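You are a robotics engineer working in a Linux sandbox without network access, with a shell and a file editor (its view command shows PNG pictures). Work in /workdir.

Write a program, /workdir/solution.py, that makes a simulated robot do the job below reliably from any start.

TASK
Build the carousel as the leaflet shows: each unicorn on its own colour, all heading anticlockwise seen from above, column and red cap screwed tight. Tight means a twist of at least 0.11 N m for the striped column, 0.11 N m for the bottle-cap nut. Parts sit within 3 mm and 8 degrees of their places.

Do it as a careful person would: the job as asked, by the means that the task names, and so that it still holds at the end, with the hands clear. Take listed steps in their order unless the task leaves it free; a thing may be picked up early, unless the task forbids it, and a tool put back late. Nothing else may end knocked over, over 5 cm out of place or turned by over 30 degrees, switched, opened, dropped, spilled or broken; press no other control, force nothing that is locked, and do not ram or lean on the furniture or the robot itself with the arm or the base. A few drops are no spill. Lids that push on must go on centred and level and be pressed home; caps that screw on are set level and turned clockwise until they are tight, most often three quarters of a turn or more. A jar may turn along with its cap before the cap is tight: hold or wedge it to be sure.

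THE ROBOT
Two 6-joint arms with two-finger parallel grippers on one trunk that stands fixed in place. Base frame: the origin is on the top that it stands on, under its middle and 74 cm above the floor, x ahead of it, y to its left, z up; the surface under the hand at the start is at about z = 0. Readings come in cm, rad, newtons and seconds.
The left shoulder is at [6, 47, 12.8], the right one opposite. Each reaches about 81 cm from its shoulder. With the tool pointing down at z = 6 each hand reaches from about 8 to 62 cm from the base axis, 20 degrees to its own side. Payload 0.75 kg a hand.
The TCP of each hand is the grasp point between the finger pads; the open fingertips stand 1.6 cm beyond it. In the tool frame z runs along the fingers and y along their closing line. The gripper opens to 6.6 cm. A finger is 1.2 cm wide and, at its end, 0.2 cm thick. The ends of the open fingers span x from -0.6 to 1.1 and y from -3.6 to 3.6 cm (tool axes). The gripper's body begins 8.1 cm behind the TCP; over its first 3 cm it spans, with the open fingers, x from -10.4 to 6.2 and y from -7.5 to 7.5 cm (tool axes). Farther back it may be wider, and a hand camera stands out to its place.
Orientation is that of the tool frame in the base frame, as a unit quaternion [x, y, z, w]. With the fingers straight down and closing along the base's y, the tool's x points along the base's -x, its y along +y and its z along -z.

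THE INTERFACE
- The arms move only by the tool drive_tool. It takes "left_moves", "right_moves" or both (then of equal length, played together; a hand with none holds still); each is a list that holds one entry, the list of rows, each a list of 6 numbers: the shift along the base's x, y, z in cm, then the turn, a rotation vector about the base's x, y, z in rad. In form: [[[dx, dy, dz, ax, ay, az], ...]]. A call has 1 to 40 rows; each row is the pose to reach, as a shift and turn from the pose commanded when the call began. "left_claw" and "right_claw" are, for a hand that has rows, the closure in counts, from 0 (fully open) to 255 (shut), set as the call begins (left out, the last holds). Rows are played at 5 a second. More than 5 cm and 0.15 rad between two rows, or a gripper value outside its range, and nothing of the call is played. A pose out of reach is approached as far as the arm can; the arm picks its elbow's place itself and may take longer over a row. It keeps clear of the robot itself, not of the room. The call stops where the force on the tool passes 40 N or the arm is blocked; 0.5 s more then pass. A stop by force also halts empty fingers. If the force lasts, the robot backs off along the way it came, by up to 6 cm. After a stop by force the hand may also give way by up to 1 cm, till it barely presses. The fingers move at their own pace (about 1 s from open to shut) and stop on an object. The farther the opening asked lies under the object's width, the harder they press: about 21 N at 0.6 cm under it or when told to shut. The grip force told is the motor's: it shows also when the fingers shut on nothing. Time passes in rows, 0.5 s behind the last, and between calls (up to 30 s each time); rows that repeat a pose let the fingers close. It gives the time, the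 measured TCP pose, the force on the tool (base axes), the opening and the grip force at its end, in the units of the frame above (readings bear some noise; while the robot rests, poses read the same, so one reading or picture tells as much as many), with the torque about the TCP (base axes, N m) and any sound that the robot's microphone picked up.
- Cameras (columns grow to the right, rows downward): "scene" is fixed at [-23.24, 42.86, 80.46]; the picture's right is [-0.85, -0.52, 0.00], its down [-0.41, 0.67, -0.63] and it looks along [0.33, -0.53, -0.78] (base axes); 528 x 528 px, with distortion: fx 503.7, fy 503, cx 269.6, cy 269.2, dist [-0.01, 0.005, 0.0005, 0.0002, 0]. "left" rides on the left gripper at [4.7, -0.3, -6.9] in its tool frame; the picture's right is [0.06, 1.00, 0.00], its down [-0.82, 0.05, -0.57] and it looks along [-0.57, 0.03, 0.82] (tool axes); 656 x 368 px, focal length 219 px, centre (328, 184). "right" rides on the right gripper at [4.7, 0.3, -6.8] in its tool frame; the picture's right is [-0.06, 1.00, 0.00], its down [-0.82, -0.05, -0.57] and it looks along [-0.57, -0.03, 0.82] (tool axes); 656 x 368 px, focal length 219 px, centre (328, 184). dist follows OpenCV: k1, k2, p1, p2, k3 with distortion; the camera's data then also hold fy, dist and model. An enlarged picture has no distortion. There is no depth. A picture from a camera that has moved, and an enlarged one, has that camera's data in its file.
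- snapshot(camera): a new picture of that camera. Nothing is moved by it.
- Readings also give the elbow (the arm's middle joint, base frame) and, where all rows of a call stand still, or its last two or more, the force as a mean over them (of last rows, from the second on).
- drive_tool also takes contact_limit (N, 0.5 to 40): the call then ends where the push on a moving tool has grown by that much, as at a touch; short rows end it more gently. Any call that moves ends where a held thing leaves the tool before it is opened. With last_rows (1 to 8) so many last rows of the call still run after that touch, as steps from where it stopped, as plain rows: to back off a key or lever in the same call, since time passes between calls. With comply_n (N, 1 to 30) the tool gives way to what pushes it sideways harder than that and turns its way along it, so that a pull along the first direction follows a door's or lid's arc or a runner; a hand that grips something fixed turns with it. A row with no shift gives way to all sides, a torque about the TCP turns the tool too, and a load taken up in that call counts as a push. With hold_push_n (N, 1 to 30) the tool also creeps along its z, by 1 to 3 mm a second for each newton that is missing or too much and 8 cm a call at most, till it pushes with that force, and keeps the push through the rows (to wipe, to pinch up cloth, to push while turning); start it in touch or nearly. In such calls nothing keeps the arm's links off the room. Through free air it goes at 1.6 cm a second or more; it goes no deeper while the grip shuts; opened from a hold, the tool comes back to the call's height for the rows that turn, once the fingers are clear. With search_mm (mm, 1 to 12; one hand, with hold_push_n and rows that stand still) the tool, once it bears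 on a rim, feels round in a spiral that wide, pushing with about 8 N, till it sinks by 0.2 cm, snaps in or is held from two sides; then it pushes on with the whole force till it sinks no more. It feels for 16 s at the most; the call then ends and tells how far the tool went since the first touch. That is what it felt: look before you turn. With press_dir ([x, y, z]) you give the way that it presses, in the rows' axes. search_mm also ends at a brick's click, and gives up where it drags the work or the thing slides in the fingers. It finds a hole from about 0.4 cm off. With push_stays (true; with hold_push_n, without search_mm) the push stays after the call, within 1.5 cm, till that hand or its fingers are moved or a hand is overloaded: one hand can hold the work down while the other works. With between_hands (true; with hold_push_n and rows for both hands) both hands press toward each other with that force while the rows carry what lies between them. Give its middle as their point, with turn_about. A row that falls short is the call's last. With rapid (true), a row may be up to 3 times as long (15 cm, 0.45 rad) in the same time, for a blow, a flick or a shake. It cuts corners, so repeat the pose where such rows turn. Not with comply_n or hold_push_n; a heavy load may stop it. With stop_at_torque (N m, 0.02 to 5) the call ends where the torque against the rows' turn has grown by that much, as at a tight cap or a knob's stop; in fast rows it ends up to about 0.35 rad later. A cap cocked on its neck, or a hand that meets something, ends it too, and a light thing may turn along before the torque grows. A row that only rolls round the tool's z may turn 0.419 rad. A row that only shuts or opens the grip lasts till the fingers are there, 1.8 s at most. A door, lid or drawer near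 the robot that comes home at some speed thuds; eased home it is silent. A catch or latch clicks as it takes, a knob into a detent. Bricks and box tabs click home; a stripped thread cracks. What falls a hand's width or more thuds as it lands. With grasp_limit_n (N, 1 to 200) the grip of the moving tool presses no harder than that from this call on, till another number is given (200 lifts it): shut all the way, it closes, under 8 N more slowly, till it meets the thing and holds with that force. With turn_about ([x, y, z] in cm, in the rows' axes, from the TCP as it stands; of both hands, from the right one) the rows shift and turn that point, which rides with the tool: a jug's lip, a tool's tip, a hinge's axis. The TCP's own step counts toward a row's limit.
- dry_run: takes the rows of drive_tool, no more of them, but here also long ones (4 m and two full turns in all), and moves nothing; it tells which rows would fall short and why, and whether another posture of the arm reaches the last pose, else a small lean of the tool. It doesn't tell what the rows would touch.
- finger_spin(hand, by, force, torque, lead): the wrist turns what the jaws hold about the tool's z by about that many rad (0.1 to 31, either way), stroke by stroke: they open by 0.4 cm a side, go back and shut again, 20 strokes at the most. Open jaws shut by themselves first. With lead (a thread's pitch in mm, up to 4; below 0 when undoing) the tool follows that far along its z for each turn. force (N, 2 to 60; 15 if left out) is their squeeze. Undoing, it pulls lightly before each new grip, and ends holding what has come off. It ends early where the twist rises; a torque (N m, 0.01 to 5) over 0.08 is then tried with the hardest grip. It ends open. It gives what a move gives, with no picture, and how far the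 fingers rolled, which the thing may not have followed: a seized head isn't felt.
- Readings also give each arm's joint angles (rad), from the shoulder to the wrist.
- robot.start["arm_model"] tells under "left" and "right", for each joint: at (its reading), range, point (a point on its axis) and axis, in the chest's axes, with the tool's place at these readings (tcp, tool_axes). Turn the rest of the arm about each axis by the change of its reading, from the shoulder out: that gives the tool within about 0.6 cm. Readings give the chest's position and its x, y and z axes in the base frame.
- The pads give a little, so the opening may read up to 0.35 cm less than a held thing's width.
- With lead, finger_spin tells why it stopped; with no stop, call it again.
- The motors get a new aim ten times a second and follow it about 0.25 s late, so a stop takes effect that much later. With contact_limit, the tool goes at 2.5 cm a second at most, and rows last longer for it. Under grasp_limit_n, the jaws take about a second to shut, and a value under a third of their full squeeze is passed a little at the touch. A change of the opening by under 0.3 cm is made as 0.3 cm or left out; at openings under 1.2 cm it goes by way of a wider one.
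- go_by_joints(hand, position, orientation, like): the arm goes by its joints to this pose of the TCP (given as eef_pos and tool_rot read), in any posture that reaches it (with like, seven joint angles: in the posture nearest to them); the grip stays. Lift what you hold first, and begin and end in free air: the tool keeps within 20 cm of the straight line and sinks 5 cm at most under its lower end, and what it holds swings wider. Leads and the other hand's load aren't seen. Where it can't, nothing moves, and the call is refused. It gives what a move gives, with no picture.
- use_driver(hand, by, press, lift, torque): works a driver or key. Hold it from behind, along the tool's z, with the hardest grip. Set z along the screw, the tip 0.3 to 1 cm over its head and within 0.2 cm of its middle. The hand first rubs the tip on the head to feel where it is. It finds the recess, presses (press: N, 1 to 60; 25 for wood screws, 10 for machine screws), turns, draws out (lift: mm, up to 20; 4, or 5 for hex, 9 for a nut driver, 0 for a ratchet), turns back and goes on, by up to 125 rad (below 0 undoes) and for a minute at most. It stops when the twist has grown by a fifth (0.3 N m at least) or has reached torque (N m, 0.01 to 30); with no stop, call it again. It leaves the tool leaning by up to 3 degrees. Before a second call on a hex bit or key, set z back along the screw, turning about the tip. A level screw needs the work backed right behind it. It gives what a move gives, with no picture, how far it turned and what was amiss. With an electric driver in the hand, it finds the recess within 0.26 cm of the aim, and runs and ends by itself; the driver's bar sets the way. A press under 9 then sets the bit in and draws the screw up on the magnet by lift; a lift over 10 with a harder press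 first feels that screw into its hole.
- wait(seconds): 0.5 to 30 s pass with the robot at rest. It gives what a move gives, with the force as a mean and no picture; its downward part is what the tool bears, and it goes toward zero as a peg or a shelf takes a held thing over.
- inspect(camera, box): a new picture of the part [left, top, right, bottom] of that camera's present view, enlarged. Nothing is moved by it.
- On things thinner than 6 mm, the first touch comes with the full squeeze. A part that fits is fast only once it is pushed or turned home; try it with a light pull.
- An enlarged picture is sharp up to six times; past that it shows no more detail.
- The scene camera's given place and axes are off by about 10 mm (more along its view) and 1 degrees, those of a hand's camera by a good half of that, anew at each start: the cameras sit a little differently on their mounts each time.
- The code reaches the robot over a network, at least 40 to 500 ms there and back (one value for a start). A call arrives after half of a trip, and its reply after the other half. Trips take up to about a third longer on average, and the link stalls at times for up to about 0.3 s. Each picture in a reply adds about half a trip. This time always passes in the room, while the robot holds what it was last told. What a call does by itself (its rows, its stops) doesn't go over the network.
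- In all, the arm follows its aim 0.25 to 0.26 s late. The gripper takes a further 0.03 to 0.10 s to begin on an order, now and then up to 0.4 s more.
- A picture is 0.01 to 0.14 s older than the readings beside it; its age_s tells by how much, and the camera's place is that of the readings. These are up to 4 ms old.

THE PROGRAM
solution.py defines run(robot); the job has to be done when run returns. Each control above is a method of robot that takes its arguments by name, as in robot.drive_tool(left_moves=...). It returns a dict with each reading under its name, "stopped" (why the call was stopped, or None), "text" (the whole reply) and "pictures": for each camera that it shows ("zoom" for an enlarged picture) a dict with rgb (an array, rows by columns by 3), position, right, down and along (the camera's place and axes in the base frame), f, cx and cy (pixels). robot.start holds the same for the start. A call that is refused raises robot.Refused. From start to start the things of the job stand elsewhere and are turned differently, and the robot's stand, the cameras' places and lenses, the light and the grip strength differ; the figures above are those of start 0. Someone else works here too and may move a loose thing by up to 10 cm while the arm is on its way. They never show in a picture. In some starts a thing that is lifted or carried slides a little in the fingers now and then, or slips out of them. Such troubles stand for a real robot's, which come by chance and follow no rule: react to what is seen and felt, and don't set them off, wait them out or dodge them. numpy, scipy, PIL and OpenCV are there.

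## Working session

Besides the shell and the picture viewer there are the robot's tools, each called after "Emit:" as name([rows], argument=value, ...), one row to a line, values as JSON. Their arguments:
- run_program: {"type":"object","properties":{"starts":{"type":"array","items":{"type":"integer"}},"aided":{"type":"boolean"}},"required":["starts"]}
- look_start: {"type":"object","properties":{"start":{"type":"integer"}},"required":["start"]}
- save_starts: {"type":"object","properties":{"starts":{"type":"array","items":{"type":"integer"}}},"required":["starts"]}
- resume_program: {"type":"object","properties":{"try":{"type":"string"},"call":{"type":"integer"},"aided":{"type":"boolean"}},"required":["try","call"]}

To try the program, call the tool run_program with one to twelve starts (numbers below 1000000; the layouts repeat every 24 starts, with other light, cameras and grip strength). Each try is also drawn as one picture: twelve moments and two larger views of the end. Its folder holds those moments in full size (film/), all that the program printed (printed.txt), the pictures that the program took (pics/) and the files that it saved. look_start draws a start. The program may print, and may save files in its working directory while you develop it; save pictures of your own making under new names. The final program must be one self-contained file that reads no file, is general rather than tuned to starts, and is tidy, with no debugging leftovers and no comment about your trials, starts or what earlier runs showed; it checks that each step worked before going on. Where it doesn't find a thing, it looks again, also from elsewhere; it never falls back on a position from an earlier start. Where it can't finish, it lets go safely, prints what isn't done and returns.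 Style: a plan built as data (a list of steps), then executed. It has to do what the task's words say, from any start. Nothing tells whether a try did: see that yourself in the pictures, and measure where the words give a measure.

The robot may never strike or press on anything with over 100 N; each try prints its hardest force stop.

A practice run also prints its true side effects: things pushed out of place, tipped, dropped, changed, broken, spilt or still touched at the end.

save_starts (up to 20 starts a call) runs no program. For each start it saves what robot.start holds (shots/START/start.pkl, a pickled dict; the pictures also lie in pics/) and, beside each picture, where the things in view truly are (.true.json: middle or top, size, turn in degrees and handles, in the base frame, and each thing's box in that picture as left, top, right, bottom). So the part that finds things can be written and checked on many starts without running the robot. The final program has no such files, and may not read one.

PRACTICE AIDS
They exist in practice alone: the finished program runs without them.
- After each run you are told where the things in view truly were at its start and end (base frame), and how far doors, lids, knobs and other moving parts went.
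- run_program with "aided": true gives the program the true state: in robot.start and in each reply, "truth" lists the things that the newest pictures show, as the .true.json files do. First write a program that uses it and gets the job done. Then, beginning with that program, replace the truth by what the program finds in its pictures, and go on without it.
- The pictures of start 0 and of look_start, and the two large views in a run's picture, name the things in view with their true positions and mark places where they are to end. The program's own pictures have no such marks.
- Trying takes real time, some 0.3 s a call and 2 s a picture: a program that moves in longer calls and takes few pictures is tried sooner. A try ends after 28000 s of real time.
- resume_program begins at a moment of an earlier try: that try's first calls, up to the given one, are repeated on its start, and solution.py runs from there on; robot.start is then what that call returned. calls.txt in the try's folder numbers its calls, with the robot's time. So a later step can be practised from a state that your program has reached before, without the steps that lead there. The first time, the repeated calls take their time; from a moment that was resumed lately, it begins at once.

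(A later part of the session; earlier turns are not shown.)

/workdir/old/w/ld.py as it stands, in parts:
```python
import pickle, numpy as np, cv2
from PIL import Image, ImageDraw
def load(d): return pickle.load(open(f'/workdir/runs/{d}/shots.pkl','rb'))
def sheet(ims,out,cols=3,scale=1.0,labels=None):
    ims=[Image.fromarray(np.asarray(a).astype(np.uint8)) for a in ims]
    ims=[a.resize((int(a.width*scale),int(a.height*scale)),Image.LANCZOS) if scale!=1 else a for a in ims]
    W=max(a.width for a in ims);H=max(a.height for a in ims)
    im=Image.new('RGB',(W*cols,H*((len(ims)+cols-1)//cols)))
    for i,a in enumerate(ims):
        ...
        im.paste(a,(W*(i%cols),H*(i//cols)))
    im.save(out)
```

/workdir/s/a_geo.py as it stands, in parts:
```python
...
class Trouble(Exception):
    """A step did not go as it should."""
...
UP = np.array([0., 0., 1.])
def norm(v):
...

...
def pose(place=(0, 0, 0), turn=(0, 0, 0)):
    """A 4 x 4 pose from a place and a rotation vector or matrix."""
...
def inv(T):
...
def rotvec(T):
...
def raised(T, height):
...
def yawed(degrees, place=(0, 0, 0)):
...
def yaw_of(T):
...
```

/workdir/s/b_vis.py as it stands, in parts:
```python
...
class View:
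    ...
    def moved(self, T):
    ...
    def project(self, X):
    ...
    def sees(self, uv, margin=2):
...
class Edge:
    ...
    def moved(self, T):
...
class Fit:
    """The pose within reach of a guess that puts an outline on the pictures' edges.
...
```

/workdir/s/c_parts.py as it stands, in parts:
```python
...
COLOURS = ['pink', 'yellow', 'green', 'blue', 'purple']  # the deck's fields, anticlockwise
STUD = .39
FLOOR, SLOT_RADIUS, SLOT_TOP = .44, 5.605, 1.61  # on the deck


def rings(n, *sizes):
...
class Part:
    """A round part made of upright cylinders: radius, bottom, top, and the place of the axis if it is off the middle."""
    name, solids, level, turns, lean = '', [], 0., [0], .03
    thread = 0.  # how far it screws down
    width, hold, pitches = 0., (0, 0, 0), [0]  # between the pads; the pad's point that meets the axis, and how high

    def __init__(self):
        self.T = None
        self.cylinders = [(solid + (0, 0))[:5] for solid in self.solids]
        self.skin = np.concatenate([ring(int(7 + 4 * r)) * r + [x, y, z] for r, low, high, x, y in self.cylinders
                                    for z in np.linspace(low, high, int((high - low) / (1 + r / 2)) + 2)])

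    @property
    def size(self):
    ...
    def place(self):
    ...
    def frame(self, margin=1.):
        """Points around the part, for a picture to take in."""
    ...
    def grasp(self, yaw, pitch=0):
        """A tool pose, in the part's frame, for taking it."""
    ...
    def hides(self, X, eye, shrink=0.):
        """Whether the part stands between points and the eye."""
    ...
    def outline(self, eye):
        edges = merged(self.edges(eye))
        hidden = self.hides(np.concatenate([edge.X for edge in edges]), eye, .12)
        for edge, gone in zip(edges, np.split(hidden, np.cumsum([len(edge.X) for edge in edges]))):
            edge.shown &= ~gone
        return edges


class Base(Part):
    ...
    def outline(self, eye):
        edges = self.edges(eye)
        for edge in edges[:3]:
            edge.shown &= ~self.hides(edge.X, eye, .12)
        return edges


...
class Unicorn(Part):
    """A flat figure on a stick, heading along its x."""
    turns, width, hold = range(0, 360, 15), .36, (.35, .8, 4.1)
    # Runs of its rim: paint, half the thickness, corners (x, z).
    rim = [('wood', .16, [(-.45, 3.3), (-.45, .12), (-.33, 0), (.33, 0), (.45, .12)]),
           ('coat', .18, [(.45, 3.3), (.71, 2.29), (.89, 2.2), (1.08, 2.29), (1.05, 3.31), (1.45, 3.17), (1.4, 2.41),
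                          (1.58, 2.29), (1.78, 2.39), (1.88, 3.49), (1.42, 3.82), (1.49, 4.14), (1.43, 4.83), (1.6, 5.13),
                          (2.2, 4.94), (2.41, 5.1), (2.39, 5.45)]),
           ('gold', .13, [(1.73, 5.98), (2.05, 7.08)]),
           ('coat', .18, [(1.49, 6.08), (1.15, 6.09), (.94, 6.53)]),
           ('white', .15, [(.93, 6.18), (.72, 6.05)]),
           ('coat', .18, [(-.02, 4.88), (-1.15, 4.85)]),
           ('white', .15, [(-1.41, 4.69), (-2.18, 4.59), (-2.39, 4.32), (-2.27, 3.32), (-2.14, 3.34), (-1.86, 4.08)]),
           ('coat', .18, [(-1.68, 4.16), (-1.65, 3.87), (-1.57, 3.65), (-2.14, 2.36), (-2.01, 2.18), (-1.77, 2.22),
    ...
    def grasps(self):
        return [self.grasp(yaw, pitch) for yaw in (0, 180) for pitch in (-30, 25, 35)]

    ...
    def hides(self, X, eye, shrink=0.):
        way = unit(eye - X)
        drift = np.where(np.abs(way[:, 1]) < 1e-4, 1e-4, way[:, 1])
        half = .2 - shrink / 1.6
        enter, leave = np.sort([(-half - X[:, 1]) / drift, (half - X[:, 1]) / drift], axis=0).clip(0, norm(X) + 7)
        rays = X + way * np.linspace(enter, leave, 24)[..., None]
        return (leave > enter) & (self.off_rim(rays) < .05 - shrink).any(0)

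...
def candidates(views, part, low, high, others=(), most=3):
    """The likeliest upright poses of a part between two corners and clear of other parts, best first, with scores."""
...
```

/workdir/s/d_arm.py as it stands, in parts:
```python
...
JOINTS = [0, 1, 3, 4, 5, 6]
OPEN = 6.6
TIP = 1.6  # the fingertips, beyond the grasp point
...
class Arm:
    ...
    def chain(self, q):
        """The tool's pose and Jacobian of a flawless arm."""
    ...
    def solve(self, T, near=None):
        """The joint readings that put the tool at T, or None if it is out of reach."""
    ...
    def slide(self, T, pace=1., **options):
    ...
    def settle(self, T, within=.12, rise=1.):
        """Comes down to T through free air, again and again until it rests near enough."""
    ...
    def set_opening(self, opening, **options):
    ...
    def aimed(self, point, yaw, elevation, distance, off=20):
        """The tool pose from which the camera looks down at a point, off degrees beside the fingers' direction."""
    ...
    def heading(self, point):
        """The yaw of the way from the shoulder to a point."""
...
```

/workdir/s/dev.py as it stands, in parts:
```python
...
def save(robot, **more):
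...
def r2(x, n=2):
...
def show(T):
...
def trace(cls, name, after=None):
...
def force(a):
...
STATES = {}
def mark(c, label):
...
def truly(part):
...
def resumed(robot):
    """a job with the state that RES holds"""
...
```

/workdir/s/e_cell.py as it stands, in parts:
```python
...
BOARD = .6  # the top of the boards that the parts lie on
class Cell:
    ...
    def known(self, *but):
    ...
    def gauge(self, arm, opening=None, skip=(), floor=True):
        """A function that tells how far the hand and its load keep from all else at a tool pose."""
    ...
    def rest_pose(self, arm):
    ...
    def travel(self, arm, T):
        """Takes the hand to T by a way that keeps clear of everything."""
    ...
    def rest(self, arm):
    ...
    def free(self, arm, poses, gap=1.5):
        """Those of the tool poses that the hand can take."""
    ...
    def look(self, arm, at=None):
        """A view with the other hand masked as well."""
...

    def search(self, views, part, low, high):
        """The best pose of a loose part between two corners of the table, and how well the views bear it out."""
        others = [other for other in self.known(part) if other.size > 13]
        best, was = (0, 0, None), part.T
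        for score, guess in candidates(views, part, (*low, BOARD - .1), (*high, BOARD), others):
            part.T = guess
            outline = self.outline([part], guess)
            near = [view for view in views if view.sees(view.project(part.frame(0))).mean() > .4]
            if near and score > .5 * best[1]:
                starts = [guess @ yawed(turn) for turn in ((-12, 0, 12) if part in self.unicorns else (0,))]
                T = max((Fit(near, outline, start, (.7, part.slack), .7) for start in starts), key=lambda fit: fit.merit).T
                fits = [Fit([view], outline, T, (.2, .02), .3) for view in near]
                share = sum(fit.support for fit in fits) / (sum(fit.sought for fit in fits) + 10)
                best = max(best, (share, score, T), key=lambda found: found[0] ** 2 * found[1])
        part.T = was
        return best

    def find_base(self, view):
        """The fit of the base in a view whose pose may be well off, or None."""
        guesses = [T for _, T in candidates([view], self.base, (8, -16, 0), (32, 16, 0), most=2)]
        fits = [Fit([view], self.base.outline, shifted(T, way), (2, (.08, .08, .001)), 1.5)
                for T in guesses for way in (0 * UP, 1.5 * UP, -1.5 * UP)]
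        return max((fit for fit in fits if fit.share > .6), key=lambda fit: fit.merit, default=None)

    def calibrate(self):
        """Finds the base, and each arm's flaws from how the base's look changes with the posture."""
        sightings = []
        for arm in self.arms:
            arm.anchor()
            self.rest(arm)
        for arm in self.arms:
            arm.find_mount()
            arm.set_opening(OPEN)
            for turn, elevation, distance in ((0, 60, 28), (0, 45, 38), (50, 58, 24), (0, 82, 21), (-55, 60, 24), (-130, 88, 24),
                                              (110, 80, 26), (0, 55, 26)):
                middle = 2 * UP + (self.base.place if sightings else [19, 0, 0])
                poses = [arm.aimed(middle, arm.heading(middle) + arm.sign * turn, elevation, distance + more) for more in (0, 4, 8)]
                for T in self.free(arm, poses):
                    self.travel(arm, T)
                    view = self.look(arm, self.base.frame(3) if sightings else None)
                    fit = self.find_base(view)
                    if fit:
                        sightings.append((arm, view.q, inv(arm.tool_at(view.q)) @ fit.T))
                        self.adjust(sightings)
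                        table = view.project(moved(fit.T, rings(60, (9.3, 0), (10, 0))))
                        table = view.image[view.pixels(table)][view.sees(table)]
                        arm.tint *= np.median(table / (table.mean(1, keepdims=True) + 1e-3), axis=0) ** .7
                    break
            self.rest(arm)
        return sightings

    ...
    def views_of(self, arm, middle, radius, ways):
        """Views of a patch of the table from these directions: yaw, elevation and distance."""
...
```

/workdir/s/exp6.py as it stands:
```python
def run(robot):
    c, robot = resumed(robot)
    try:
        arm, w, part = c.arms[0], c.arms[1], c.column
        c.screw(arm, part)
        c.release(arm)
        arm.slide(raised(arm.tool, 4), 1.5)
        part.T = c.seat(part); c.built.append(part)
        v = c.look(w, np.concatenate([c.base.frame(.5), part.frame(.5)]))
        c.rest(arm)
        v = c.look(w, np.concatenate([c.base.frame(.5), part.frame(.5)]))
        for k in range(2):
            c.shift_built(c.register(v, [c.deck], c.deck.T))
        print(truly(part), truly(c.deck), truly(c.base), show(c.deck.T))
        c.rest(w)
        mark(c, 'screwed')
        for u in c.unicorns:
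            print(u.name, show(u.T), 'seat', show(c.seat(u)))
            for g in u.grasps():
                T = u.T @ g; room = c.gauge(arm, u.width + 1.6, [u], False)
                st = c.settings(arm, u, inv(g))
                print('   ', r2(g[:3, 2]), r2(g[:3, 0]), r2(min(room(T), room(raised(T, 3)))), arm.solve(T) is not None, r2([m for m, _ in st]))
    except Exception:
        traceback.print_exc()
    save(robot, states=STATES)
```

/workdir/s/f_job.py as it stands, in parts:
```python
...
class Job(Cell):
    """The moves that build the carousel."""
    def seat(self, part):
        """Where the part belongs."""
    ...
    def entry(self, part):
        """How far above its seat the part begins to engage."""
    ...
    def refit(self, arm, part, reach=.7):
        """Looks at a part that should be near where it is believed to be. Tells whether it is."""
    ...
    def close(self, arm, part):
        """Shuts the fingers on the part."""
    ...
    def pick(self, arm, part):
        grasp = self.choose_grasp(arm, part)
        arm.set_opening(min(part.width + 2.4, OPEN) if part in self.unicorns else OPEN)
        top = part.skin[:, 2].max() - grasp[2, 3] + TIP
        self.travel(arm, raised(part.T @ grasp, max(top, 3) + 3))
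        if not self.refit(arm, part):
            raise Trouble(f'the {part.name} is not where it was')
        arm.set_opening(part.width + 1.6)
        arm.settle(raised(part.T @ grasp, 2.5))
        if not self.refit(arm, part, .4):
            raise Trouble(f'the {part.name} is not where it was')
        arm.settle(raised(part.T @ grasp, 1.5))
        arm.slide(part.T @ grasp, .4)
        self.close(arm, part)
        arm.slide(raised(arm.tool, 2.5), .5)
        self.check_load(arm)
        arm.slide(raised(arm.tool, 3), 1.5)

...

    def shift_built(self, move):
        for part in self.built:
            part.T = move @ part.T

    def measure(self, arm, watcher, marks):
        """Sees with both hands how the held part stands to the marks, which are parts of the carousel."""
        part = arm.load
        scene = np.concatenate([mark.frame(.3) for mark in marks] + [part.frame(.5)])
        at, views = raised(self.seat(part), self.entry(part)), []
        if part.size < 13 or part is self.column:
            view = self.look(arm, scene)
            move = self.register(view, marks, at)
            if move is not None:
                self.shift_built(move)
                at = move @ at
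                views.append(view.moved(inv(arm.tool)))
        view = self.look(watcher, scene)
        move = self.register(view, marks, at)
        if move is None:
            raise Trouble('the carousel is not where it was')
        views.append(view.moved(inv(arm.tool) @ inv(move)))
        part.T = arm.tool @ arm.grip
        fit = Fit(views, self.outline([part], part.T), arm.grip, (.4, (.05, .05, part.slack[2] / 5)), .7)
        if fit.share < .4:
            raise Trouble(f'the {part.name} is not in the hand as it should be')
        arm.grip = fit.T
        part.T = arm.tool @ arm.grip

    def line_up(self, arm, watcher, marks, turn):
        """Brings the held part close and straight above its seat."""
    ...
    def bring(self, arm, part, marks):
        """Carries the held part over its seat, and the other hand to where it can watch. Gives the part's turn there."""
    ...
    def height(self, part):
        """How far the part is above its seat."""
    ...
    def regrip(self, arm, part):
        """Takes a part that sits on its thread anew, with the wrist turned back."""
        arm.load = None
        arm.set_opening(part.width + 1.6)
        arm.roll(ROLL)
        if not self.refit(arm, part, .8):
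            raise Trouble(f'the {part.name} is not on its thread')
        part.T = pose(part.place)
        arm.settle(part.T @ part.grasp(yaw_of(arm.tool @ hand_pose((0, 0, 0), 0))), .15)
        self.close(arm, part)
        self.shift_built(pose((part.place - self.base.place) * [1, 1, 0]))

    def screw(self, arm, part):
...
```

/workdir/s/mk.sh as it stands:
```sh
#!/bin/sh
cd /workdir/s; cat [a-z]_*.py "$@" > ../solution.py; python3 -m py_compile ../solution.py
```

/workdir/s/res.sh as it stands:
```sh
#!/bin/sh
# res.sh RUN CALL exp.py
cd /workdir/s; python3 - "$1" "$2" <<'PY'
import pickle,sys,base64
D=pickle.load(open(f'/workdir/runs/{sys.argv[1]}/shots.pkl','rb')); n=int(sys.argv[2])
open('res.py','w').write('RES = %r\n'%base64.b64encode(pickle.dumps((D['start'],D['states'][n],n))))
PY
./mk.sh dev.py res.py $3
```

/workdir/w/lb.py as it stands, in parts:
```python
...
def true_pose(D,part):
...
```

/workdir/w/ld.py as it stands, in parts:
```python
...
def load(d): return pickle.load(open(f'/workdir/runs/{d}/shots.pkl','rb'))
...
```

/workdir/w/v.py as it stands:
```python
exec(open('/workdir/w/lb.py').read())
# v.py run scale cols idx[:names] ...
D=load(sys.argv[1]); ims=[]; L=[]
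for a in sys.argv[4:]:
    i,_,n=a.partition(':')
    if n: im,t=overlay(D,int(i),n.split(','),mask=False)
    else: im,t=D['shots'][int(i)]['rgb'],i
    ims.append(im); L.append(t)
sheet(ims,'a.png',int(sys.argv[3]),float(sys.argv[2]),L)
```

```bash
cd /workdir/s; python3 - <<'E'
s=open('e_cell.py').read()
a=s.index("    def search(self"); b=s.index("    def find_base(self")
s=s[:a]+'''    def put(self, part, T):
        """Notes a part's new pose. What is built moves as one."""
        if part in self.built and part.T is not None:
            move = T @ inv(part.T)
            for other in self.built:
                other.T = move @ other.T
        part.T = T

    def search(self, views, part, low, high):
        """The best pose of a part between two corners of the table, and how well the views bear it out."""
        built = part in self.built
        others = [other for other in self.known(part, *self.built * built) if other.size > 13]
        best, was, level = (0, 0, None), part.T, part.level if built else BOARD - .1
        for score, guess in candidates(views, part, (*low, level), (*high, level), others):
            self.put(part, guess)
            outline = self.outline([part], guess)
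            near = [view for view in views if view.sees(view.project(part.frame(0))).mean() > .4]
            if near and score > .5 * best[1]:
                starts = [guess @ yawed(turn) for turn in ((-12, 0, 12) if len(part.turns) > 1 else (0,))]
                T = max((Fit(near, outline, start, (.7, part.slack), .7) for start in starts), key=lambda fit: fit.merit).T
                fits = [Fit([view], outline, T, (.2, .02), .3) for view in near]
                share = sum(fit.support for fit in fits) / (sum(fit.sought for fit in fits) + 10)
                best = max(best, (share, score, T), key=lambda found: found[0] ** 2 * found[1])
        self.put(part, was)
        return best

    def find_again(self, arm, part):
        """Looks for a part around where it was, from more and more sides."""
        views, middle = [], part.place
        for turn, elevation in ((0, 62), (60, 60), (-60, 60), (180, 80)):
            views += self.views_of(arm, middle, 12 + part.size / 2, [(arm.heading(middle) + turn, elevation, 32)])
            share, _, T = self.search(views, part, middle[:2] - 12, middle[:2] + 12)
            if share > .5:
                return self.put(part, T)
        raise Trouble(f'the {part.name} is nowhere to be seen')

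    def locate(self, arm):
        """Finds the carousel, which may have been pushed or turned."""
        self.rest(self.other(arm))
        self.find_again(arm, [part for part in self.built if part.size > 13][-1])

'''+s[b:]
open('e_cell.py','w').write(s)
s=open('f_job.py').read()
a=s.index("    def shift_built(self"); b=s.index("    def measure(self")
s=s[:a]+s[b:]
s=s.replace("                self.shift_built(move)\n","                self.put(self.base, move @ self.base.T)\n")
s=s.replace("        self.shift_built(pose((part.place - self.base.place) * [1, 1, 0]))\n","        self.put(self.base, pose(part.place * [1, 1, 0]) @ yawed(yaw_of(self.base.T)))\n")
s=s.replace("        part.T = pose(part.place)\n","        part.T = pose(moved(part.T, part.hold[2] * UP) - part.hold[2] * UP)\n")
open('f_job.py','w').write(s)
s=open('dev.py').read()
s+='''trace(Cell, 'search', lambda s, r, views, part, *a: f'{part.name} {len(views)} {r2(r[:2])} {show(r[2]) if r[2] is not None else None}' if part.T is not None or r[0] > .25 else '')
'''
open('dev.py','w').write(s)
s=open('exp6.py').read()
a=s.index("        v = c.look(w"); b=s.index("        print(truly(part)")
s=s[:a]+"        c.locate(w)\n"+s[b:]
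open('exp6.py','w').write(s)
E
./res.sh 025_start5 164 exp6.py
```

```text
(no output)
```

Emit:
resume_program(try="025_start5", call=164, aided=true)

```text
start 5: the program ran to its end; ended at 579 s after 69 calls; force stops 0; side effects: none; picture: runs/029_start5/film.png
truly, at the start (base frame, cm): carousel base middle [20.3, -2.3, 3.8], turned -42.0 degrees; wooden spacer middle [17.1, 22.8, 1.3], turned -81.0 degrees; carousel deck middle [4.9, -23.8, 1.6], turned 95.0 degrees; pink carousel unicorn middle [7.9, 24.0, 4.2], turned -90.0 degrees; yellow carousel unicorn middle [1.9, 24.0, 4.2], turned -90.0 degrees; green carousel unicorn middle [13.9, 24.0, 4.2], turned -90.0 degrees; blue carousel unicorn middle [7.9, 15.0, 4.2], turned -90.0 degrees; purple carousel unicorn middle [13.9, 15.0, 4.2], turned -90.0 degrees; striped canopy middle [22.2, -27.0, 3.0], turned 89.0 degrees; striped column middle [22.0, 15.0, 6.8], turned 90.0 degrees; bottle-cap nut middle [19.3, 27.7, 1.3], turned 121.0 degrees; carousel leaflet middle [45.5, -6.5, 13.3], turned -96.0 degrees; rider board middle [12.5, 19.5, 1.1], turned -90.0 degrees; canopy board middle [13.4, -26.9, 0.3], turned -91.0 degrees
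truly, at the end (base frame, cm): carousel base middle [20.4, -2.5, 3.8], turned -43.0 degrees; carousel deck middle [20.4, -2.5, 5.4], turned 179.0 degrees; pink carousel unicorn middle [7.8, 24.1, 4.2], turned -90.0 degrees; yellow carousel unicorn middle [1.8, 24.0, 4.2], turned -90.0 degrees; green carousel unicorn middle [13.8, 24.1, 4.2], turned -90.0 degrees; blue carousel unicorn middle [7.9, 15.1, 4.2], turned -90.0 degrees; purple carousel unicorn middle [13.9, 15.1, 4.2], turned -90.0 degrees; striped canopy middle [22.2, -27.0, 3.0], turned 89.0 degrees; striped column middle [20.4, -2.5, 12.7], turned -6.0 degrees; bottle-cap nut middle [19.2, 27.8, 1.3], turned 122.0 degrees; canopy board middle [13.4, -26.9, 0.3], turned -91.0 degrees; rider board middle [12.5, 19.6, 1.1], turned -90.0 degrees; carousel leaflet middle [45.5, -6.5, 13.3], turned -96.0 degrees
4, 0.1]
([20.4, -2.5, 12.7], -6.0, 0) ([20.4, -2.5, 5.4], 179.0, 0) ([20.4, -2.5, 3.8], -43.0, 0) [20.16, -2.19, 4.36] yaw 88.5 tilt [-0.4, 0.1]
== screwed: call 233 t 579
pink unicorn [7.48, 23.94, 0.67] yaw -90.1 tilt [-1.2, 1.1] seat [20.31, 3.41, 4.75] yaw 178.5 tilt [-0.4, 0.1]
    [-0.5, 0.0, -0.87] [-0.87, 0.0, 0.5] 1.87 True [0.37]
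    [0.42, 0.0, -0.91] [-0.91, 0.0, -0.42] 3.38 True [0.14]
    [0.57, 0.0, -0.82] [-0.82, 0.0, -0.57] 1.5 False [0.63]
    [0.5, -0.0, -0.87] [0.87, -0.0, 0.5] 0.0 False [0.41]
    [-0.42, 0.0, -0.91] [0.91, -0.0, -0.42] 2.44 False [0.32]
    [-0.57, 0.0, -0.82] [0.82, -0.0, -0.57] 0.97 False [0.33]
yellow unicorn [1.27, 24.0, 0.65] yaw -92.3 tilt [0.2, 0.3] seat [14.88, -0.32, 4.73] yaw -109.5 tilt [-0.4, 0.1]
    [-0.5, 0.0, -0.87] [-0.87, 0.0, 0.5] 3.02 True [-0.1]
    [0.42, 0.0, -0.91] [-0.91, 0.0, -0.42] 3.49 True [0.64]
    [0.57, 0.0, -0.82] [-0.82, 0.0, -0.57] 1.84 False [0.94]
    [0.5, -0.0, -0.87] [0.87, -0.0, 0.5] 0.0 True [0.39]
    [-0.42, 0.0, -0.91] [0.91, -0.0, -0.42] 3.03 True [-0.14]
    [-0.57, 0.0, -0.82] [0.82, -0.0, -0.57] 3.03 True []
green unicorn [13.39, 24.38, 0.45] yaw -91.3 tilt [0.2, -0.1] seat [16.75, -6.63, 4.75] yaw -37.5 tilt [-0.4, 0.1]
    [-0.5, 0.0, -0.87] [-0.87, 0.0, 0.5] 1.3 True []
    [0.42, 0.0, -0.91] [-0.91, 0.0, -0.42] 3.8 True [0.54]
    [0.57, 0.0, -0.82] [-0.82, 0.0, -0.57] 2.98 True [-0.33]
    [0.5, -0.0, -0.87] [0.87, -0.0, 0.5] 0.2 True [-0.61]
    [-0.42, 0.0, -0.91] [0.91, -0.0, -0.42] 2.25 True []
    [-0.57, 0.0, -0.82] [0.82, -0.0, -0.57] 0.84 True []
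blue unicorn [7.67, 14.98, 0.66] yaw -89.2 tilt [-1.4, 0.9] seat [23.34, -6.81, 4.79] yaw 34.5 tilt [-0.4, 0.1]
    [-0.5, 0.0, -0.87] [-0.87, 0.0, 0.5] 0.23 True [-0.0]
    [0.42, 0.0, -0.91] [-0.91, 0.0, -0.42] 1.53 True []
    [0.57, 0.0, -0.82] [-0.82, 0.0, -0.57] 0.57 False []
    [0.5, -0.0, -0.87] [0.87, -0.0, 0.5] 1.68 False []
    [-0.42, 0.0, -0.91] [0.91, -0.0, -0.42] 1.2 False [0.38]
    [-0.57, 0.0, -0.82] [0.82, -0.0, -0.57] 0.56 False [0.37]
purple unicorn [13.77, 15.01, 0.73] yaw -89.5 tilt [-1.9, 1.2] seat [25.54, -0.6, 4.79] yaw 106.5 tilt [-0.4, 0.1]
    [-0.5, 0.0, -0.87] [-0.87, 0.0, 0.5] 2.37 True [-0.19]
    [0.42, 0.0, -0.91] [-0.91, 0.0, -0.42] 1.67 True []
    [0.57, 0.0, -0.82] [-0.82, 0.0, -0.57] 0.62 False []
    [0.5, -0.0, -0.87] [0.87, -0.0, 0.5] 1.99 False []
    [-0.42, 0.0, -0.91] [0.91, -0.0, -0.42] 2.89 False [0.73]
    [-0.57, 0.0, -0.82] [0.82, -0.0, -0.57] 2.87 False [0.37]
```

```bash
cd /workdir/w; cat > f1.py <<'E'
exec(open('/workdir/w/lb.py').read())
import json,time
class R:
    def __init__(s,k): s.start=pickle.load(open(f'/workdir/shots/{k}/start.pkl','rb'))
def layout(k):
    c=Job(R(k)); L={}
    for f in glob.glob(f'/workdir/shots/{k}/**/*.true.json',recursive=True):
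        D=json.load(open(f))
        for x in (D if isinstance(D,list) else D.get('things',D)): L[x['name']]=x
    L=list(L.values())
    for p in c.parts:
        try: p.T=true_pose(L,p)[0]
        except IndexError: p.T=None
    for a in c.arms:
        q=a.solve(c.rest_pose(a)); j=np.zeros(7); j[JOINTS]=q
        a.readings[a.side+'_joint angles']=j; a.readings[a.side+'_eef_pos']=a.chain(q)[0][:3,3]; a.readings[a.side+'_elbow']=a.shoulder+[0,0,30]
    return c
if __name__=='__main__':
  for k in map(int,sys.argv[1:]):
    c=layout(k)
    if any(u.T is None for u in c.unicorns): print(k,'missing'); continue
    arm=c.arms[int(c.unicorns[0].place[1]<0)]
    if k==0: print(arm.limits)
    c.column.T=c.seat(c.column); c.spacer.T=c.seat(c.spacer); c.deck.T=c.seat(c.deck)
    P=[(y,p) for y in (0,180) for p in (-35,-27,-20,20,27,35)]
    print(k,'base',r2(c.base.place[:2]),'dist',r2(norm((c.base.place-arm.shoulder)[:2]),1), 'heading',round(arm.heading(c.base.place)))
    for u in c.unicorns:
        room=c.gauge(arm,u.width+1.6,[u],False)
        print('  pick %-7s'%u.colour,r2(u.place[:2],0),round(yaw_of(u.T)),' '.join('%4.1f'%min(room(u.T@u.grasp(*g)),room(raised(u.T@u.grasp(*g),3))) if arm.solve(u.T@u.grasp(*g)) is not None else '   -' for g in P))
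    u=c.unicorns[0]; was=u.T
    for d in range(0,360,30):
        c.deck.T=c.base.T@yawed(d+arm.heading(c.base.place)-yaw_of(c.base.T),c.deck.level*UP)
        for v in c.unicorns: v.T=c.seat(v)
        room=c.gauge(arm,u.width+1.2,[u],False); out=[]
        for g in P:
            T=u.T@u.grasp(*g); q=arm.solve(raised(T,2.7))
            out.append('        -' if q is None or arm.solve(T,q) is None else '%4.1f/%4.2f'%(room(T),q[2]))
        print('  slot at %3d'%d,' '.join(out))
E
python3 f1.py 0 5
```

```text
[[-3.05433  3.05433]
 [-1.81514  1.22173]
 [ 0.03491  3.10669]
 [-1.9      1.9    ]
 [ 0.3      2.19911]
 [-3.05433  3.05433]]
0 base [17.3, -3.3] dist 51.5 heading -77
  pick pink    [8.0, 24.0] -95  1.0  2.1  2.9  3.6  3.4  1.7  0.0  0.0  0.0  2.9    -    -
  pick yellow  [2.0, 25.0] -95  2.9  2.9  2.9  3.6  2.6    -    -  0.0  0.0    -    -    -
  pick green   [14.0, 24.0] -95  1.1  2.2  2.9  3.6  3.7  3.7  2.1  2.6  3.1  2.9  2.0  0.8
  pick blue    [8.0, 15.0] -95  0.0  0.4  0.7  2.1  1.5    -    -  2.2  3.0    -    -    -
  pick purple  [14.0, 15.0] -95  1.0  1.6  2.4  2.1  1.5  0.7  1.2  2.1  3.0  2.8  2.8  2.8
  slot at   0         -         -         -         -         -         -         -         -         -         -         -         -
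  slot at  30  0.8/1.11  1.0/1.03  0.5/0.94         -         -         -         -         -         -  0.0/0.91  0.9/1.00  1.3/1.09
  slot at  60  1.4/1.52  1.0/1.40  0.5/1.28         -         -         -         -         -         -  0.0/1.24  0.9/1.37  1.3/1.49
  slot at  90  1.4/1.77  1.0/1.64  0.5/1.51         -         -         -         -         -         -  0.0/1.47  0.9/1.60  1.3/1.74
  slot at 120  1.4/1.84  1.0/1.72  0.5/1.61  0.0/0.76  0.7/0.48         -         -         -  0.5/0.69  0.0/1.58  0.9/1.69  1.3/1.81
  slot at 150  1.0/1.70  1.0/1.64  0.5/1.57  0.0/1.13  0.7/1.05  0.0/0.95  0.0/0.92  0.4/1.02  0.5/1.11  0.0/1.55  0.9/1.62  1.2/1.69
  slot at 180  0.0/1.39  0.0/1.40  0.0/1.40  0.0/1.40  0.7/1.40  0.0/1.40  0.0/1.39  0.4/1.40  0.5/1.40  0.0/1.40  0.0/1.40  0.0/1.40
  slot at 210  0.0/0.92  0.0/1.02  0.3/1.11  0.0/1.55  0.7/1.62  0.0/1.69  0.0/1.70  0.4/1.64  0.5/1.57  0.0/1.13  0.0/1.05  0.0/0.95
  slot at 240         -         -  0.5/0.69  0.0/1.58  0.7/1.69  0.0/1.81  0.0/1.84  0.4/1.72  0.5/1.61  0.0/0.76  0.9/0.48         -
  slot at 270         -         -         -  0.0/1.47  0.0/1.60  0.0/1.74  0.0/1.77  0.0/1.64  0.0/1.51         -         -         -
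  slot at 300         -         -         -  0.0/1.24  0.0/1.37  0.0/1.49  0.0/1.52  0.0/1.40  0.0/1.28         -         -         -
  slot at 330         -         -         -  0.0/0.91  0.7/1.00  0.0/1.09  0.0/1.11  0.0/1.03  0.0/0.94         -         -         -
5 base [20.3, -2.3] dist 51.3 heading -74
  pick pink    [8.0, 24.0] -90  1.0  2.1  2.9  3.6  3.4    -    -  0.0  0.0    -    -    -
  pick yellow  [2.0, 24.0] -90  2.4  2.9  2.9  3.6  3.2  1.9  0.0  0.0  0.0    -    -    -
  pick green   [14.0, 24.0] -90  1.0  2.1  2.9  3.6  3.7  3.4  0.3  1.1  1.5  2.9  2.0  0.9
  pick blue    [8.0, 15.0] -90  0.0  0.7  2.1  2.1  1.5    -    -  2.2  3.0    -    -    -
  pick purple  [14.0, 15.0] -90  1.5  2.8  2.9  2.1  1.5    -    -  2.2  3.0  2.9  2.9  2.9
  slot at   0         -         -         -         -         -         -         -         -         -         -         -         -
  slot at  30  0.5/1.13  0.6/1.04  0.5/0.95         -         -         -         -         -         -  0.0/0.93  0.9/1.02  0.7/1.11
  slot at  60  0.8/1.53  0.9/1.41  0.5/1.29         -         -         -         -         -         -  0.0/1.25  0.9/1.38  0.9/1.50
  slot at  90  1.4/1.78  1.0/1.65  0.5/1.52         -         -         -         -         -         -  0.0/1.48  0.9/1.61  1.3/1.75
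  slot at 120  1.4/1.85  1.0/1.73  0.5/1.62  0.0/0.78  0.7/0.52         -         -         -  0.5/0.72  0.0/1.59  0.9/1.70  1.3/1.82
  slot at 150  1.4/1.71  1.0/1.65  0.5/1.58  0.0/1.15  0.7/1.06  0.0/0.96  0.0/0.94  0.4/1.04  0.5/1.12  0.0/1.56  0.9/1.63  1.3/1.70
  slot at 180  0.0/1.41  0.0/1.41  0.5/1.41  0.0/1.41  0.7/1.41  0.0/1.41  0.0/1.41  0.4/1.41  0.5/1.41  0.0/1.41  0.9/1.41  0.0/1.41
  slot at 210  0.9/0.94  1.0/1.04  0.5/1.12  0.0/1.56  0.7/1.63  0.0/1.70  0.0/1.71  0.4/1.65  0.5/1.58  0.0/1.15  0.9/1.06  0.9/0.96
  slot at 240         -         -  0.5/0.72  0.0/1.59  0.7/1.70  0.0/1.82  0.0/1.85  0.4/1.73  0.5/1.62  0.0/0.78  0.9/0.52         -
  slot at 270         -         -         -  0.0/1.48  0.7/1.61  0.0/1.75  0.0/1.78  0.4/1.65  0.5/1.52         -         -         -
  slot at 300         -         -         -  0.0/1.25  0.7/1.38  0.0/1.50  0.0/1.53  0.4/1.41  0.5/1.29         -         -         -
  slot at 330         -         -         -  0.0/0.93  0.7/1.02  0.0/1.11  0.0/1.13  0.3/1.04  0.5/0.95         -         -         -
```

```bash
cd /workdir/s; sed -i 's/for pitch in (-30, 25, 35)\]/for pitch in (-27, 27)]/' c_parts.py
cat > exp9.py <<'E'
def local(c, part):
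    d = inv(c.seat(part)) @ part.T
    return f'{r2(d[:3, 3] * 10, 1)} {r2(np.degrees(rotvec(d)), 1)}'
def run(robot):
    c, robot = resumed(robot)
    try:
        arm, w = c.arms
        part = c.unicorns[0]
        part.grasps = lambda: [part.grasp(0, 27)]
        c.pick(arm, part)
        marks = [c.deck]
        turn = c.bring(arm, part, marks)
        c.line_up(arm, w, marks, turn)
        c.measure(arm, w, marks); print('hover', local(c, part))
        mark(c, 'hover')
        for k in range(4):
            seat = c.seat(part)
            arm.slide(raised(seat, c.entry(part) - .35) @ inv(arm.grip), .2)
            print('read', local(c, part), force(arm))
            c.measure(arm, w, marks); print('seen', local(c, part))
            if c.height(part) < c.entry(part) - .15:
                break
            arm.settle(raised(seat, c.entry(part) + .5) @ inv(arm.grip), .08)
    except Exception:
        traceback.print_exc()
    save(robot, states=STATES)
E
./res.sh 029_start5 233 exp9.py
```

```text
(no output)
```

Emit:
resume_program(try="029_start5", call=233, aided=true)

```text
start 5: the program ran to its end; ended at 585 s after 3 calls; force stops 0; side effects: none; picture: runs/030_start5/film.png
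truly, at the start (base frame, cm): carousel base middle [20.3, -2.3, 3.8], turned -42.0 degrees; wooden spacer middle [17.1, 22.8, 1.3], turned -81.0 degrees; carousel deck middle [4.9, -23.8, 1.6], turned 95.0 degrees; pink carousel unicorn middle [7.9, 24.0, 4.2], turned -90.0 degrees; yellow carousel unicorn middle [1.9, 24.0, 4.2], turned -90.0 degrees; green carousel unicorn middle [13.9, 24.0, 4.2], turned -90.0 degrees; blue carousel unicorn middle [7.9, 15.0, 4.2], turned -90.0 degrees; purple carousel unicorn middle [13.9, 15.0, 4.2], turned -90.0 degrees; striped canopy middle [22.2, -27.0, 3.0], turned 89.0 degrees; striped column middle [22.0, 15.0, 6.8], turned 90.0 degrees; bottle-cap nut middle [19.3, 27.7, 1.3], turned 121.0 degrees; carousel leaflet middle [45.5, -6.5, 13.3], turned -96.0 degrees; rider board middle [12.5, 19.5, 1.1], turned -90.0 degrees; canopy board middle [13.4, -26.9, 0.3], turned -91.0 degrees
truly, at the end (base frame, cm): carousel base middle [20.4, -2.5, 3.8], turned -43.0 degrees; carousel deck middle [20.4, -2.5, 5.4], turned 179.0 degrees; pink carousel unicorn middle [7.8, 24.1, 4.2], turned -90.0 degrees; yellow carousel unicorn middle [1.8, 24.0, 4.2], turned -90.0 degrees; green carousel unicorn middle [13.8, 24.1, 4.2], turned -90.0 degrees; blue carousel unicorn middle [7.9, 15.1, 4.2], turned -90.0 degrees; purple carousel unicorn middle [13.9, 15.1, 4.2], turned -90.0 degrees; striped canopy middle [22.2, -27.0, 3.0], turned 89.0 degrees; striped column middle [20.4, -2.5, 12.7], turned -6.0 degrees; bottle-cap nut middle [19.2, 27.8, 1.3], turned 122.0 degrees; rider board middle [12.5, 19.6, 1.1], turned -90.0 degrees; canopy board middle [13.4, -26.9, 0.3], turned -91.0 degrees; carousel leaflet middle [45.5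, -6.5, 13.3], turned -96.0 degrees
584 refit pink unicorn False [#0 sh 0.49 sup 94 d [0.28, 0.46, 0.06] [0.1, -1.3, 1.1]]
Traceback (most recent call last):
  File "solution.py", line 1534, in run
    c.pick(arm, part)
    ~~~~~~^^^^^^^^^^^
  File "solution.py", line 1456, in outer
    r = inner(self, *a, **k)
  File "solution.py", line 1268, in pick
    raise Trouble(f'the {part.name} is not where it was')
<run_path>.Trouble: the pink unicorn is not where it was
```

```bash
cd /workdir; head -20 runs/030_start5/printed.txt | cut -c1-200
```

```text
584 refit pink unicorn False [#0 sh 0.49 sup 94 d [0.28, 0.46, 0.06] [0.1, -1.3, 1.1]]
Traceback (most recent call last):
  File "solution.py", line 1534, in run
    c.pick(arm, part)
    ~~~~~~^^^^^^^^^^^
  File "solution.py", line 1456, in outer
    r = inner(self, *a, **k)
  File "solution.py", line 1268, in pick
    raise Trouble(f'the {part.name} is not where it was')
<run_path>.Trouble: the pink unicorn is not where it was
```

```bash
cd /workdir/w; python3 v.py 030_start5 2 1 0:pink
```

```text
(no output)
```

View /workdir/w/a.png

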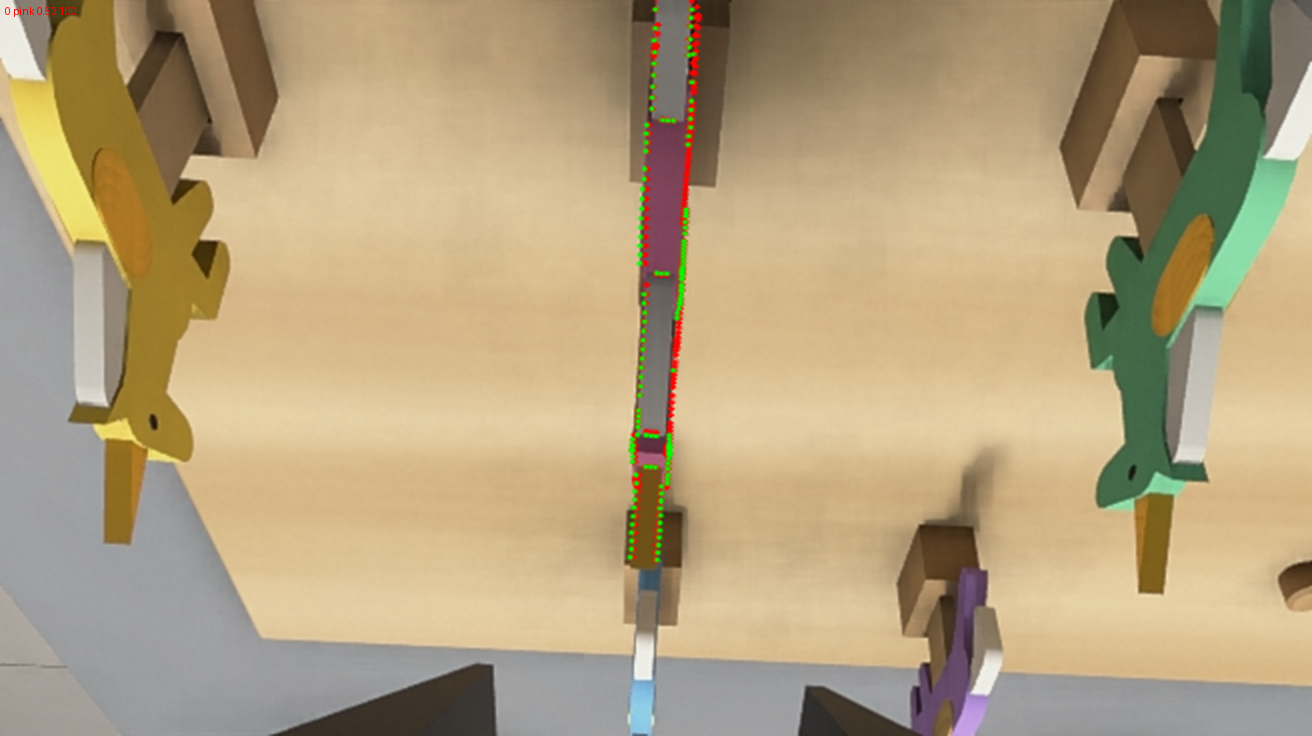

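```bash
cd /workdir/s; python3 - <<'E'
s=open('c_parts.py').read()
s=s.replace('''        half = .2 - shrink / 1.6
''','''        half = np.minimum(np.abs(X[:, 1]) - .005, .2) if shrink == OWN_SHRINK else .2
''')
s=s.replace("self.hides(np.concatenate([edge.X for edge in edges]), eye, .12)","self.hides(np.concatenate([edge.X for edge in edges]), eye, OWN_SHRINK)")
s=s.replace("~self.hides(edge.X, eye, .12)","~self.hides(edge.X, eye, OWN_SHRINK)")
s=s.replace("STUD = .39\n","STUD = .39\nOWN_SHRINK = .12  # keeps a part from hiding its own outline\n")
s=s.replace("    thread = 0.  # how far it screws down\n","    thread = 0.  # how far it screws down\n    asides = [0]  # how far to the side the hand goes for a look at it\n")
s=s.replace("    turns, width, hold = range(0, 360, 15), .36, (.35, .8, 4.1)\n","    turns, width, hold, asides = range(0, 360, 15), .4, (.35, .8, 4.1), [4.5, -4.5]\n")
s=s.replace("('coat', .18,","('coat', .2,")
open('c_parts.py','w').write(s)
s=open('f_job.py').read()
a=s.index("        arm.set_opening(min(part.width + 2.4"); b=s.index("        self.close(arm, part)\n        arm.slide(")
s=s[:a]+'''        arm.set_opening(OPEN)
        top = max(part.skin[:, 2].max() - grasp[2, 3] + TIP, 2.5)
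        lookouts = [raised(part.T @ grasp @ pose((0, aside, 0)), top + more) for more in (2, 5) for aside in part.asides]
        self.travel(arm, next(self.free(arm, lookouts, 1), lookouts[0]))
        if not self.refit(arm, part):
            raise Trouble(f'the {part.name} is not where it was')
        arm.set_opening(part.width + 1.6)
        arm.slide(raised(part.T @ grasp, top + 1), 1.5)
        arm.settle(raised(part.T @ grasp, 2), .15)
        if not self.refit(arm, part, .4):
            raise Trouble(f'the {part.name} is not where it was')
        arm.settle(part.T @ grasp, .15)
'''+s[b:]
open('f_job.py','w').write(s)
E
cd ../w;  python3 v.py 030_start5 2 1 0:pink; cd ../s; ./res.sh 029_start5 233 exp9.py
```

```text
(no output)
```

Emit:
resume_program(try="029_start5", call=233, aided=true)

```text
start 5: the program ran to its end; ended at 601 s after 11 calls; force stops 0; side effects: uc pink is still touched; picture: runs/031_start5/film.png
truly, at the start (base frame, cm): carousel base middle [20.3, -2.3, 3.8], turned -42.0 degrees; wooden spacer middle [17.1, 22.8, 1.3], turned -81.0 degrees; carousel deck middle [4.9, -23.8, 1.6], turned 95.0 degrees; pink carousel unicorn middle [7.9, 24.0, 4.2], turned -90.0 degrees; yellow carousel unicorn middle [1.9, 24.0, 4.2], turned -90.0 degrees; green carousel unicorn middle [13.9, 24.0, 4.2], turned -90.0 degrees; blue carousel unicorn middle [7.9, 15.0, 4.2], turned -90.0 degrees; purple carousel unicorn middle [13.9, 15.0, 4.2], turned -90.0 degrees; striped canopy middle [22.2, -27.0, 3.0], turned 89.0 degrees; striped column middle [22.0, 15.0, 6.8], turned 90.0 degrees; bottle-cap nut middle [19.3, 27.7, 1.3], turned 121.0 degrees; carousel leaflet middle [45.5, -6.5, 13.3], turned -96.0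 degrees; rider board middle [12.5, 19.5, 1.1], turned -90.0 degrees; canopy board middle [13.4, -26.9, 0.3], turned -91.0 degrees
truly, at the end (base frame, cm): carousel base middle [20.4, -2.5, 3.8], turned -43.0 degrees; carousel deck middle [20.4, -2.5, 5.4], turned 179.0 degrees; pink carousel unicorn middle [7.8, 24.1, 6.3], turned -89.0 degrees; yellow carousel unicorn middle [1.8, 24.1, 4.2], turned -90.0 degrees; green carousel unicorn middle [13.8, 24.2, 4.2], turned -90.0 degrees; blue carousel unicorn middle [7.9, 15.2, 4.2], turned -90.0 degrees; purple carousel unicorn middle [13.9, 15.2, 4.2], turned -90.0 degrees; striped canopy middle [22.2, -27.0, 3.0], turned 89.0 degrees; striped column middle [20.4, -2.5, 12.7], turned -6.0 degrees; bottle-cap nut middle [19.2, 27.9, 1.3], turned 122.0 degrees; rider board middle [12.3, 19.7, 1.1], turned -90.0 degrees; canopy board middle [13.4, -26.9, 0.3], turned -91.0 degrees; carousel leaflet middle [45.5, -6.5, 13.3], turned -96.0 degrees
584 refit pink unicorn True [#0 sh 0.73 sup 155 d [0.22, 0.34, 0.06] [-0.4, -0.5, 0.9]]
592 settle n1 [0.04, 0.05, 0.08] [-0.1, 0.1, -0.1]
592 refit pink unicorn True [#1 sh 0.78 sup 119 d [0.05, 0.1, 0.0] [-0.2, -0.3, -0.3]]
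595 settle n1 [-0.08, -0.07, 0.13] [-0.1, 0.1, -0.1]
Traceback (most recent call last):
  File "solution.py", line 1537, in run
    c.pick(arm, part)
    ~~~~~~^^^^^^^^^^^
  File "solution.py", line 1459, in outer
    r = inner(self, *a, **k)
  File "solution.py", line 1280, in pick
    self.check_load(arm)
    ~~~~~~~~~~~~~~~^^^^^
  File "solution.py", line 1459, in outer
    r = inner(self, *a, **k)
  File "solution.py", line 1294, in check_load
    raise Trouble(f'the {part.name} is not in the hand as it should be')
<run_path>.Trouble: the pink unicorn is not in the hand as it should be
```

```bash
cd /workdir; head -20 runs/031_start5/printed.txt | cut -c1-200
```

```text
584 refit pink unicorn True [#0 sh 0.73 sup 155 d [0.22, 0.34, 0.06] [-0.4, -0.5, 0.9]]
592 settle n1 [0.04, 0.05, 0.08] [-0.1, 0.1, -0.1]
592 refit pink unicorn True [#1 sh 0.78 sup 119 d [0.05, 0.1, 0.0] [-0.2, -0.3, -0.3]]
595 settle n1 [-0.08, -0.07, 0.13] [-0.1, 0.1, -0.1]
Traceback (most recent call last):
  File "solution.py", line 1537, in run
    c.pick(arm, part)
    ~~~~~~^^^^^^^^^^^
  File "solution.py", line 1459, in outer
    r = inner(self, *a, **k)
  File "solution.py", line 1280, in pick
    self.check_load(arm)
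    ~~~~~~~~~~~~~~~^^^^^
  File "solution.py", line 1459, in outer
    r = inner(self, *a, **k)
  File "solution.py", line 1294, in check_load
    raise Trouble(f'the {part.name} is not in the hand as it should be')
<run_path>.Trouble: the pink unicorn is not in the hand as it should be
```

```bash
cd /workdir/w; python3 v.py 031_start5 1 2 0:pink 1:pink 2:pink 2
```

```text
(no output)
```

View /workdir/w/a.png

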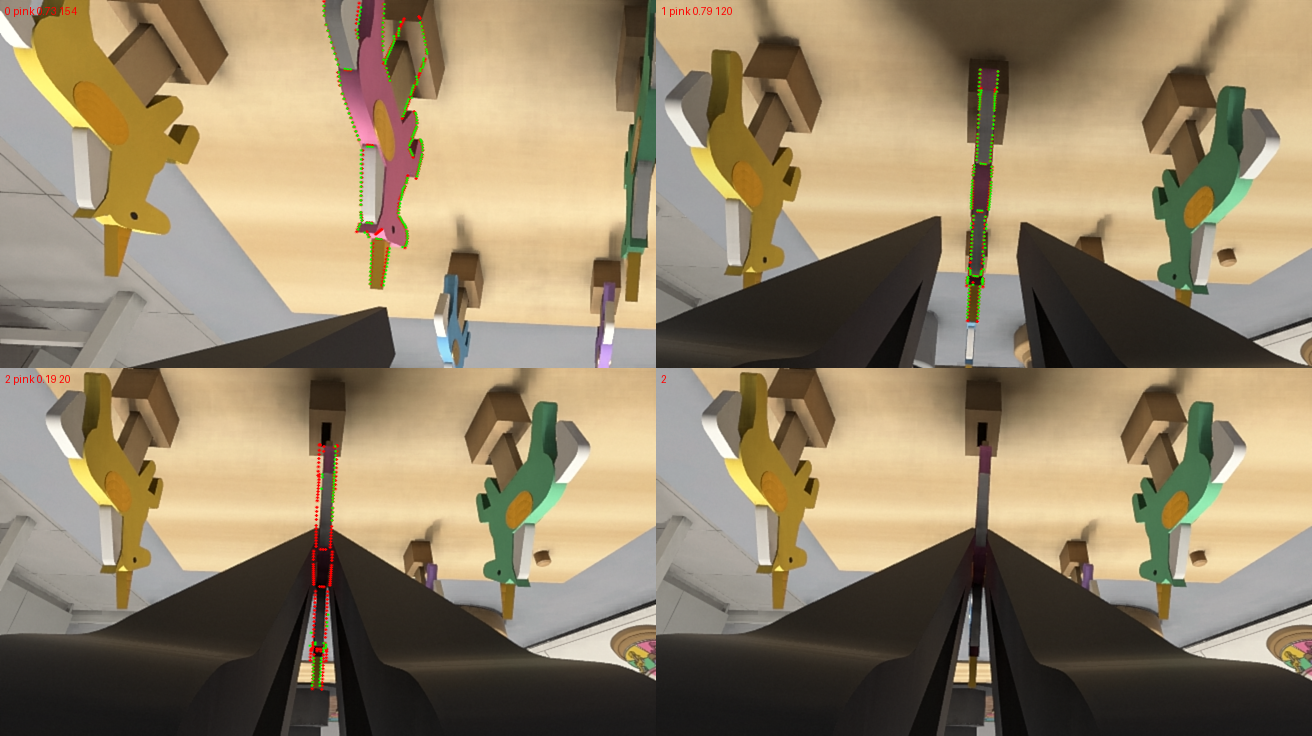

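```bash
cd /workdir/s; cat > exp10.py <<'E'
def run(robot):
    c, robot = resumed(robot)
    try:
        arm, w = c.arms
        part = c.unicorns[0]
        part.grasps = lambda: [part.grasp(0, 27)]
        c.check_load = lambda arm: None
        c.pick(arm, part)
        c.look(arm, part.frame(.3))
        for yaw in (-90, -45, 0, -135):
            c.travel(arm, yawed(yaw, (14, 0, 20)) @ inv(arm.grip))
            if yaw == -90:
                for turn, el in ((0, 10), (-25, 25), (35, 30)):
                    c.travel(w, w.aimed(part.place + 3 * UP, 90 + turn, el, 17, 30))
                    c.look(w, part.frame(.5)); c.look(w, moved(part.T, rings(4, (1, -.3), (1, 1))))
                c.travel(w, w.aimed(part.place + 3 * UP, 90, 12, 17, 30))
            else:
                c.look(w, part.frame(.5)); c.look(w, moved(part.T, rings(4, (1, -.3), (1, 1))))
    except Exception:
        traceback.print_exc()
    save(robot, states=STATES)
E
./res.sh 029_start5 233 exp10.py
```

```text
(no output)
```

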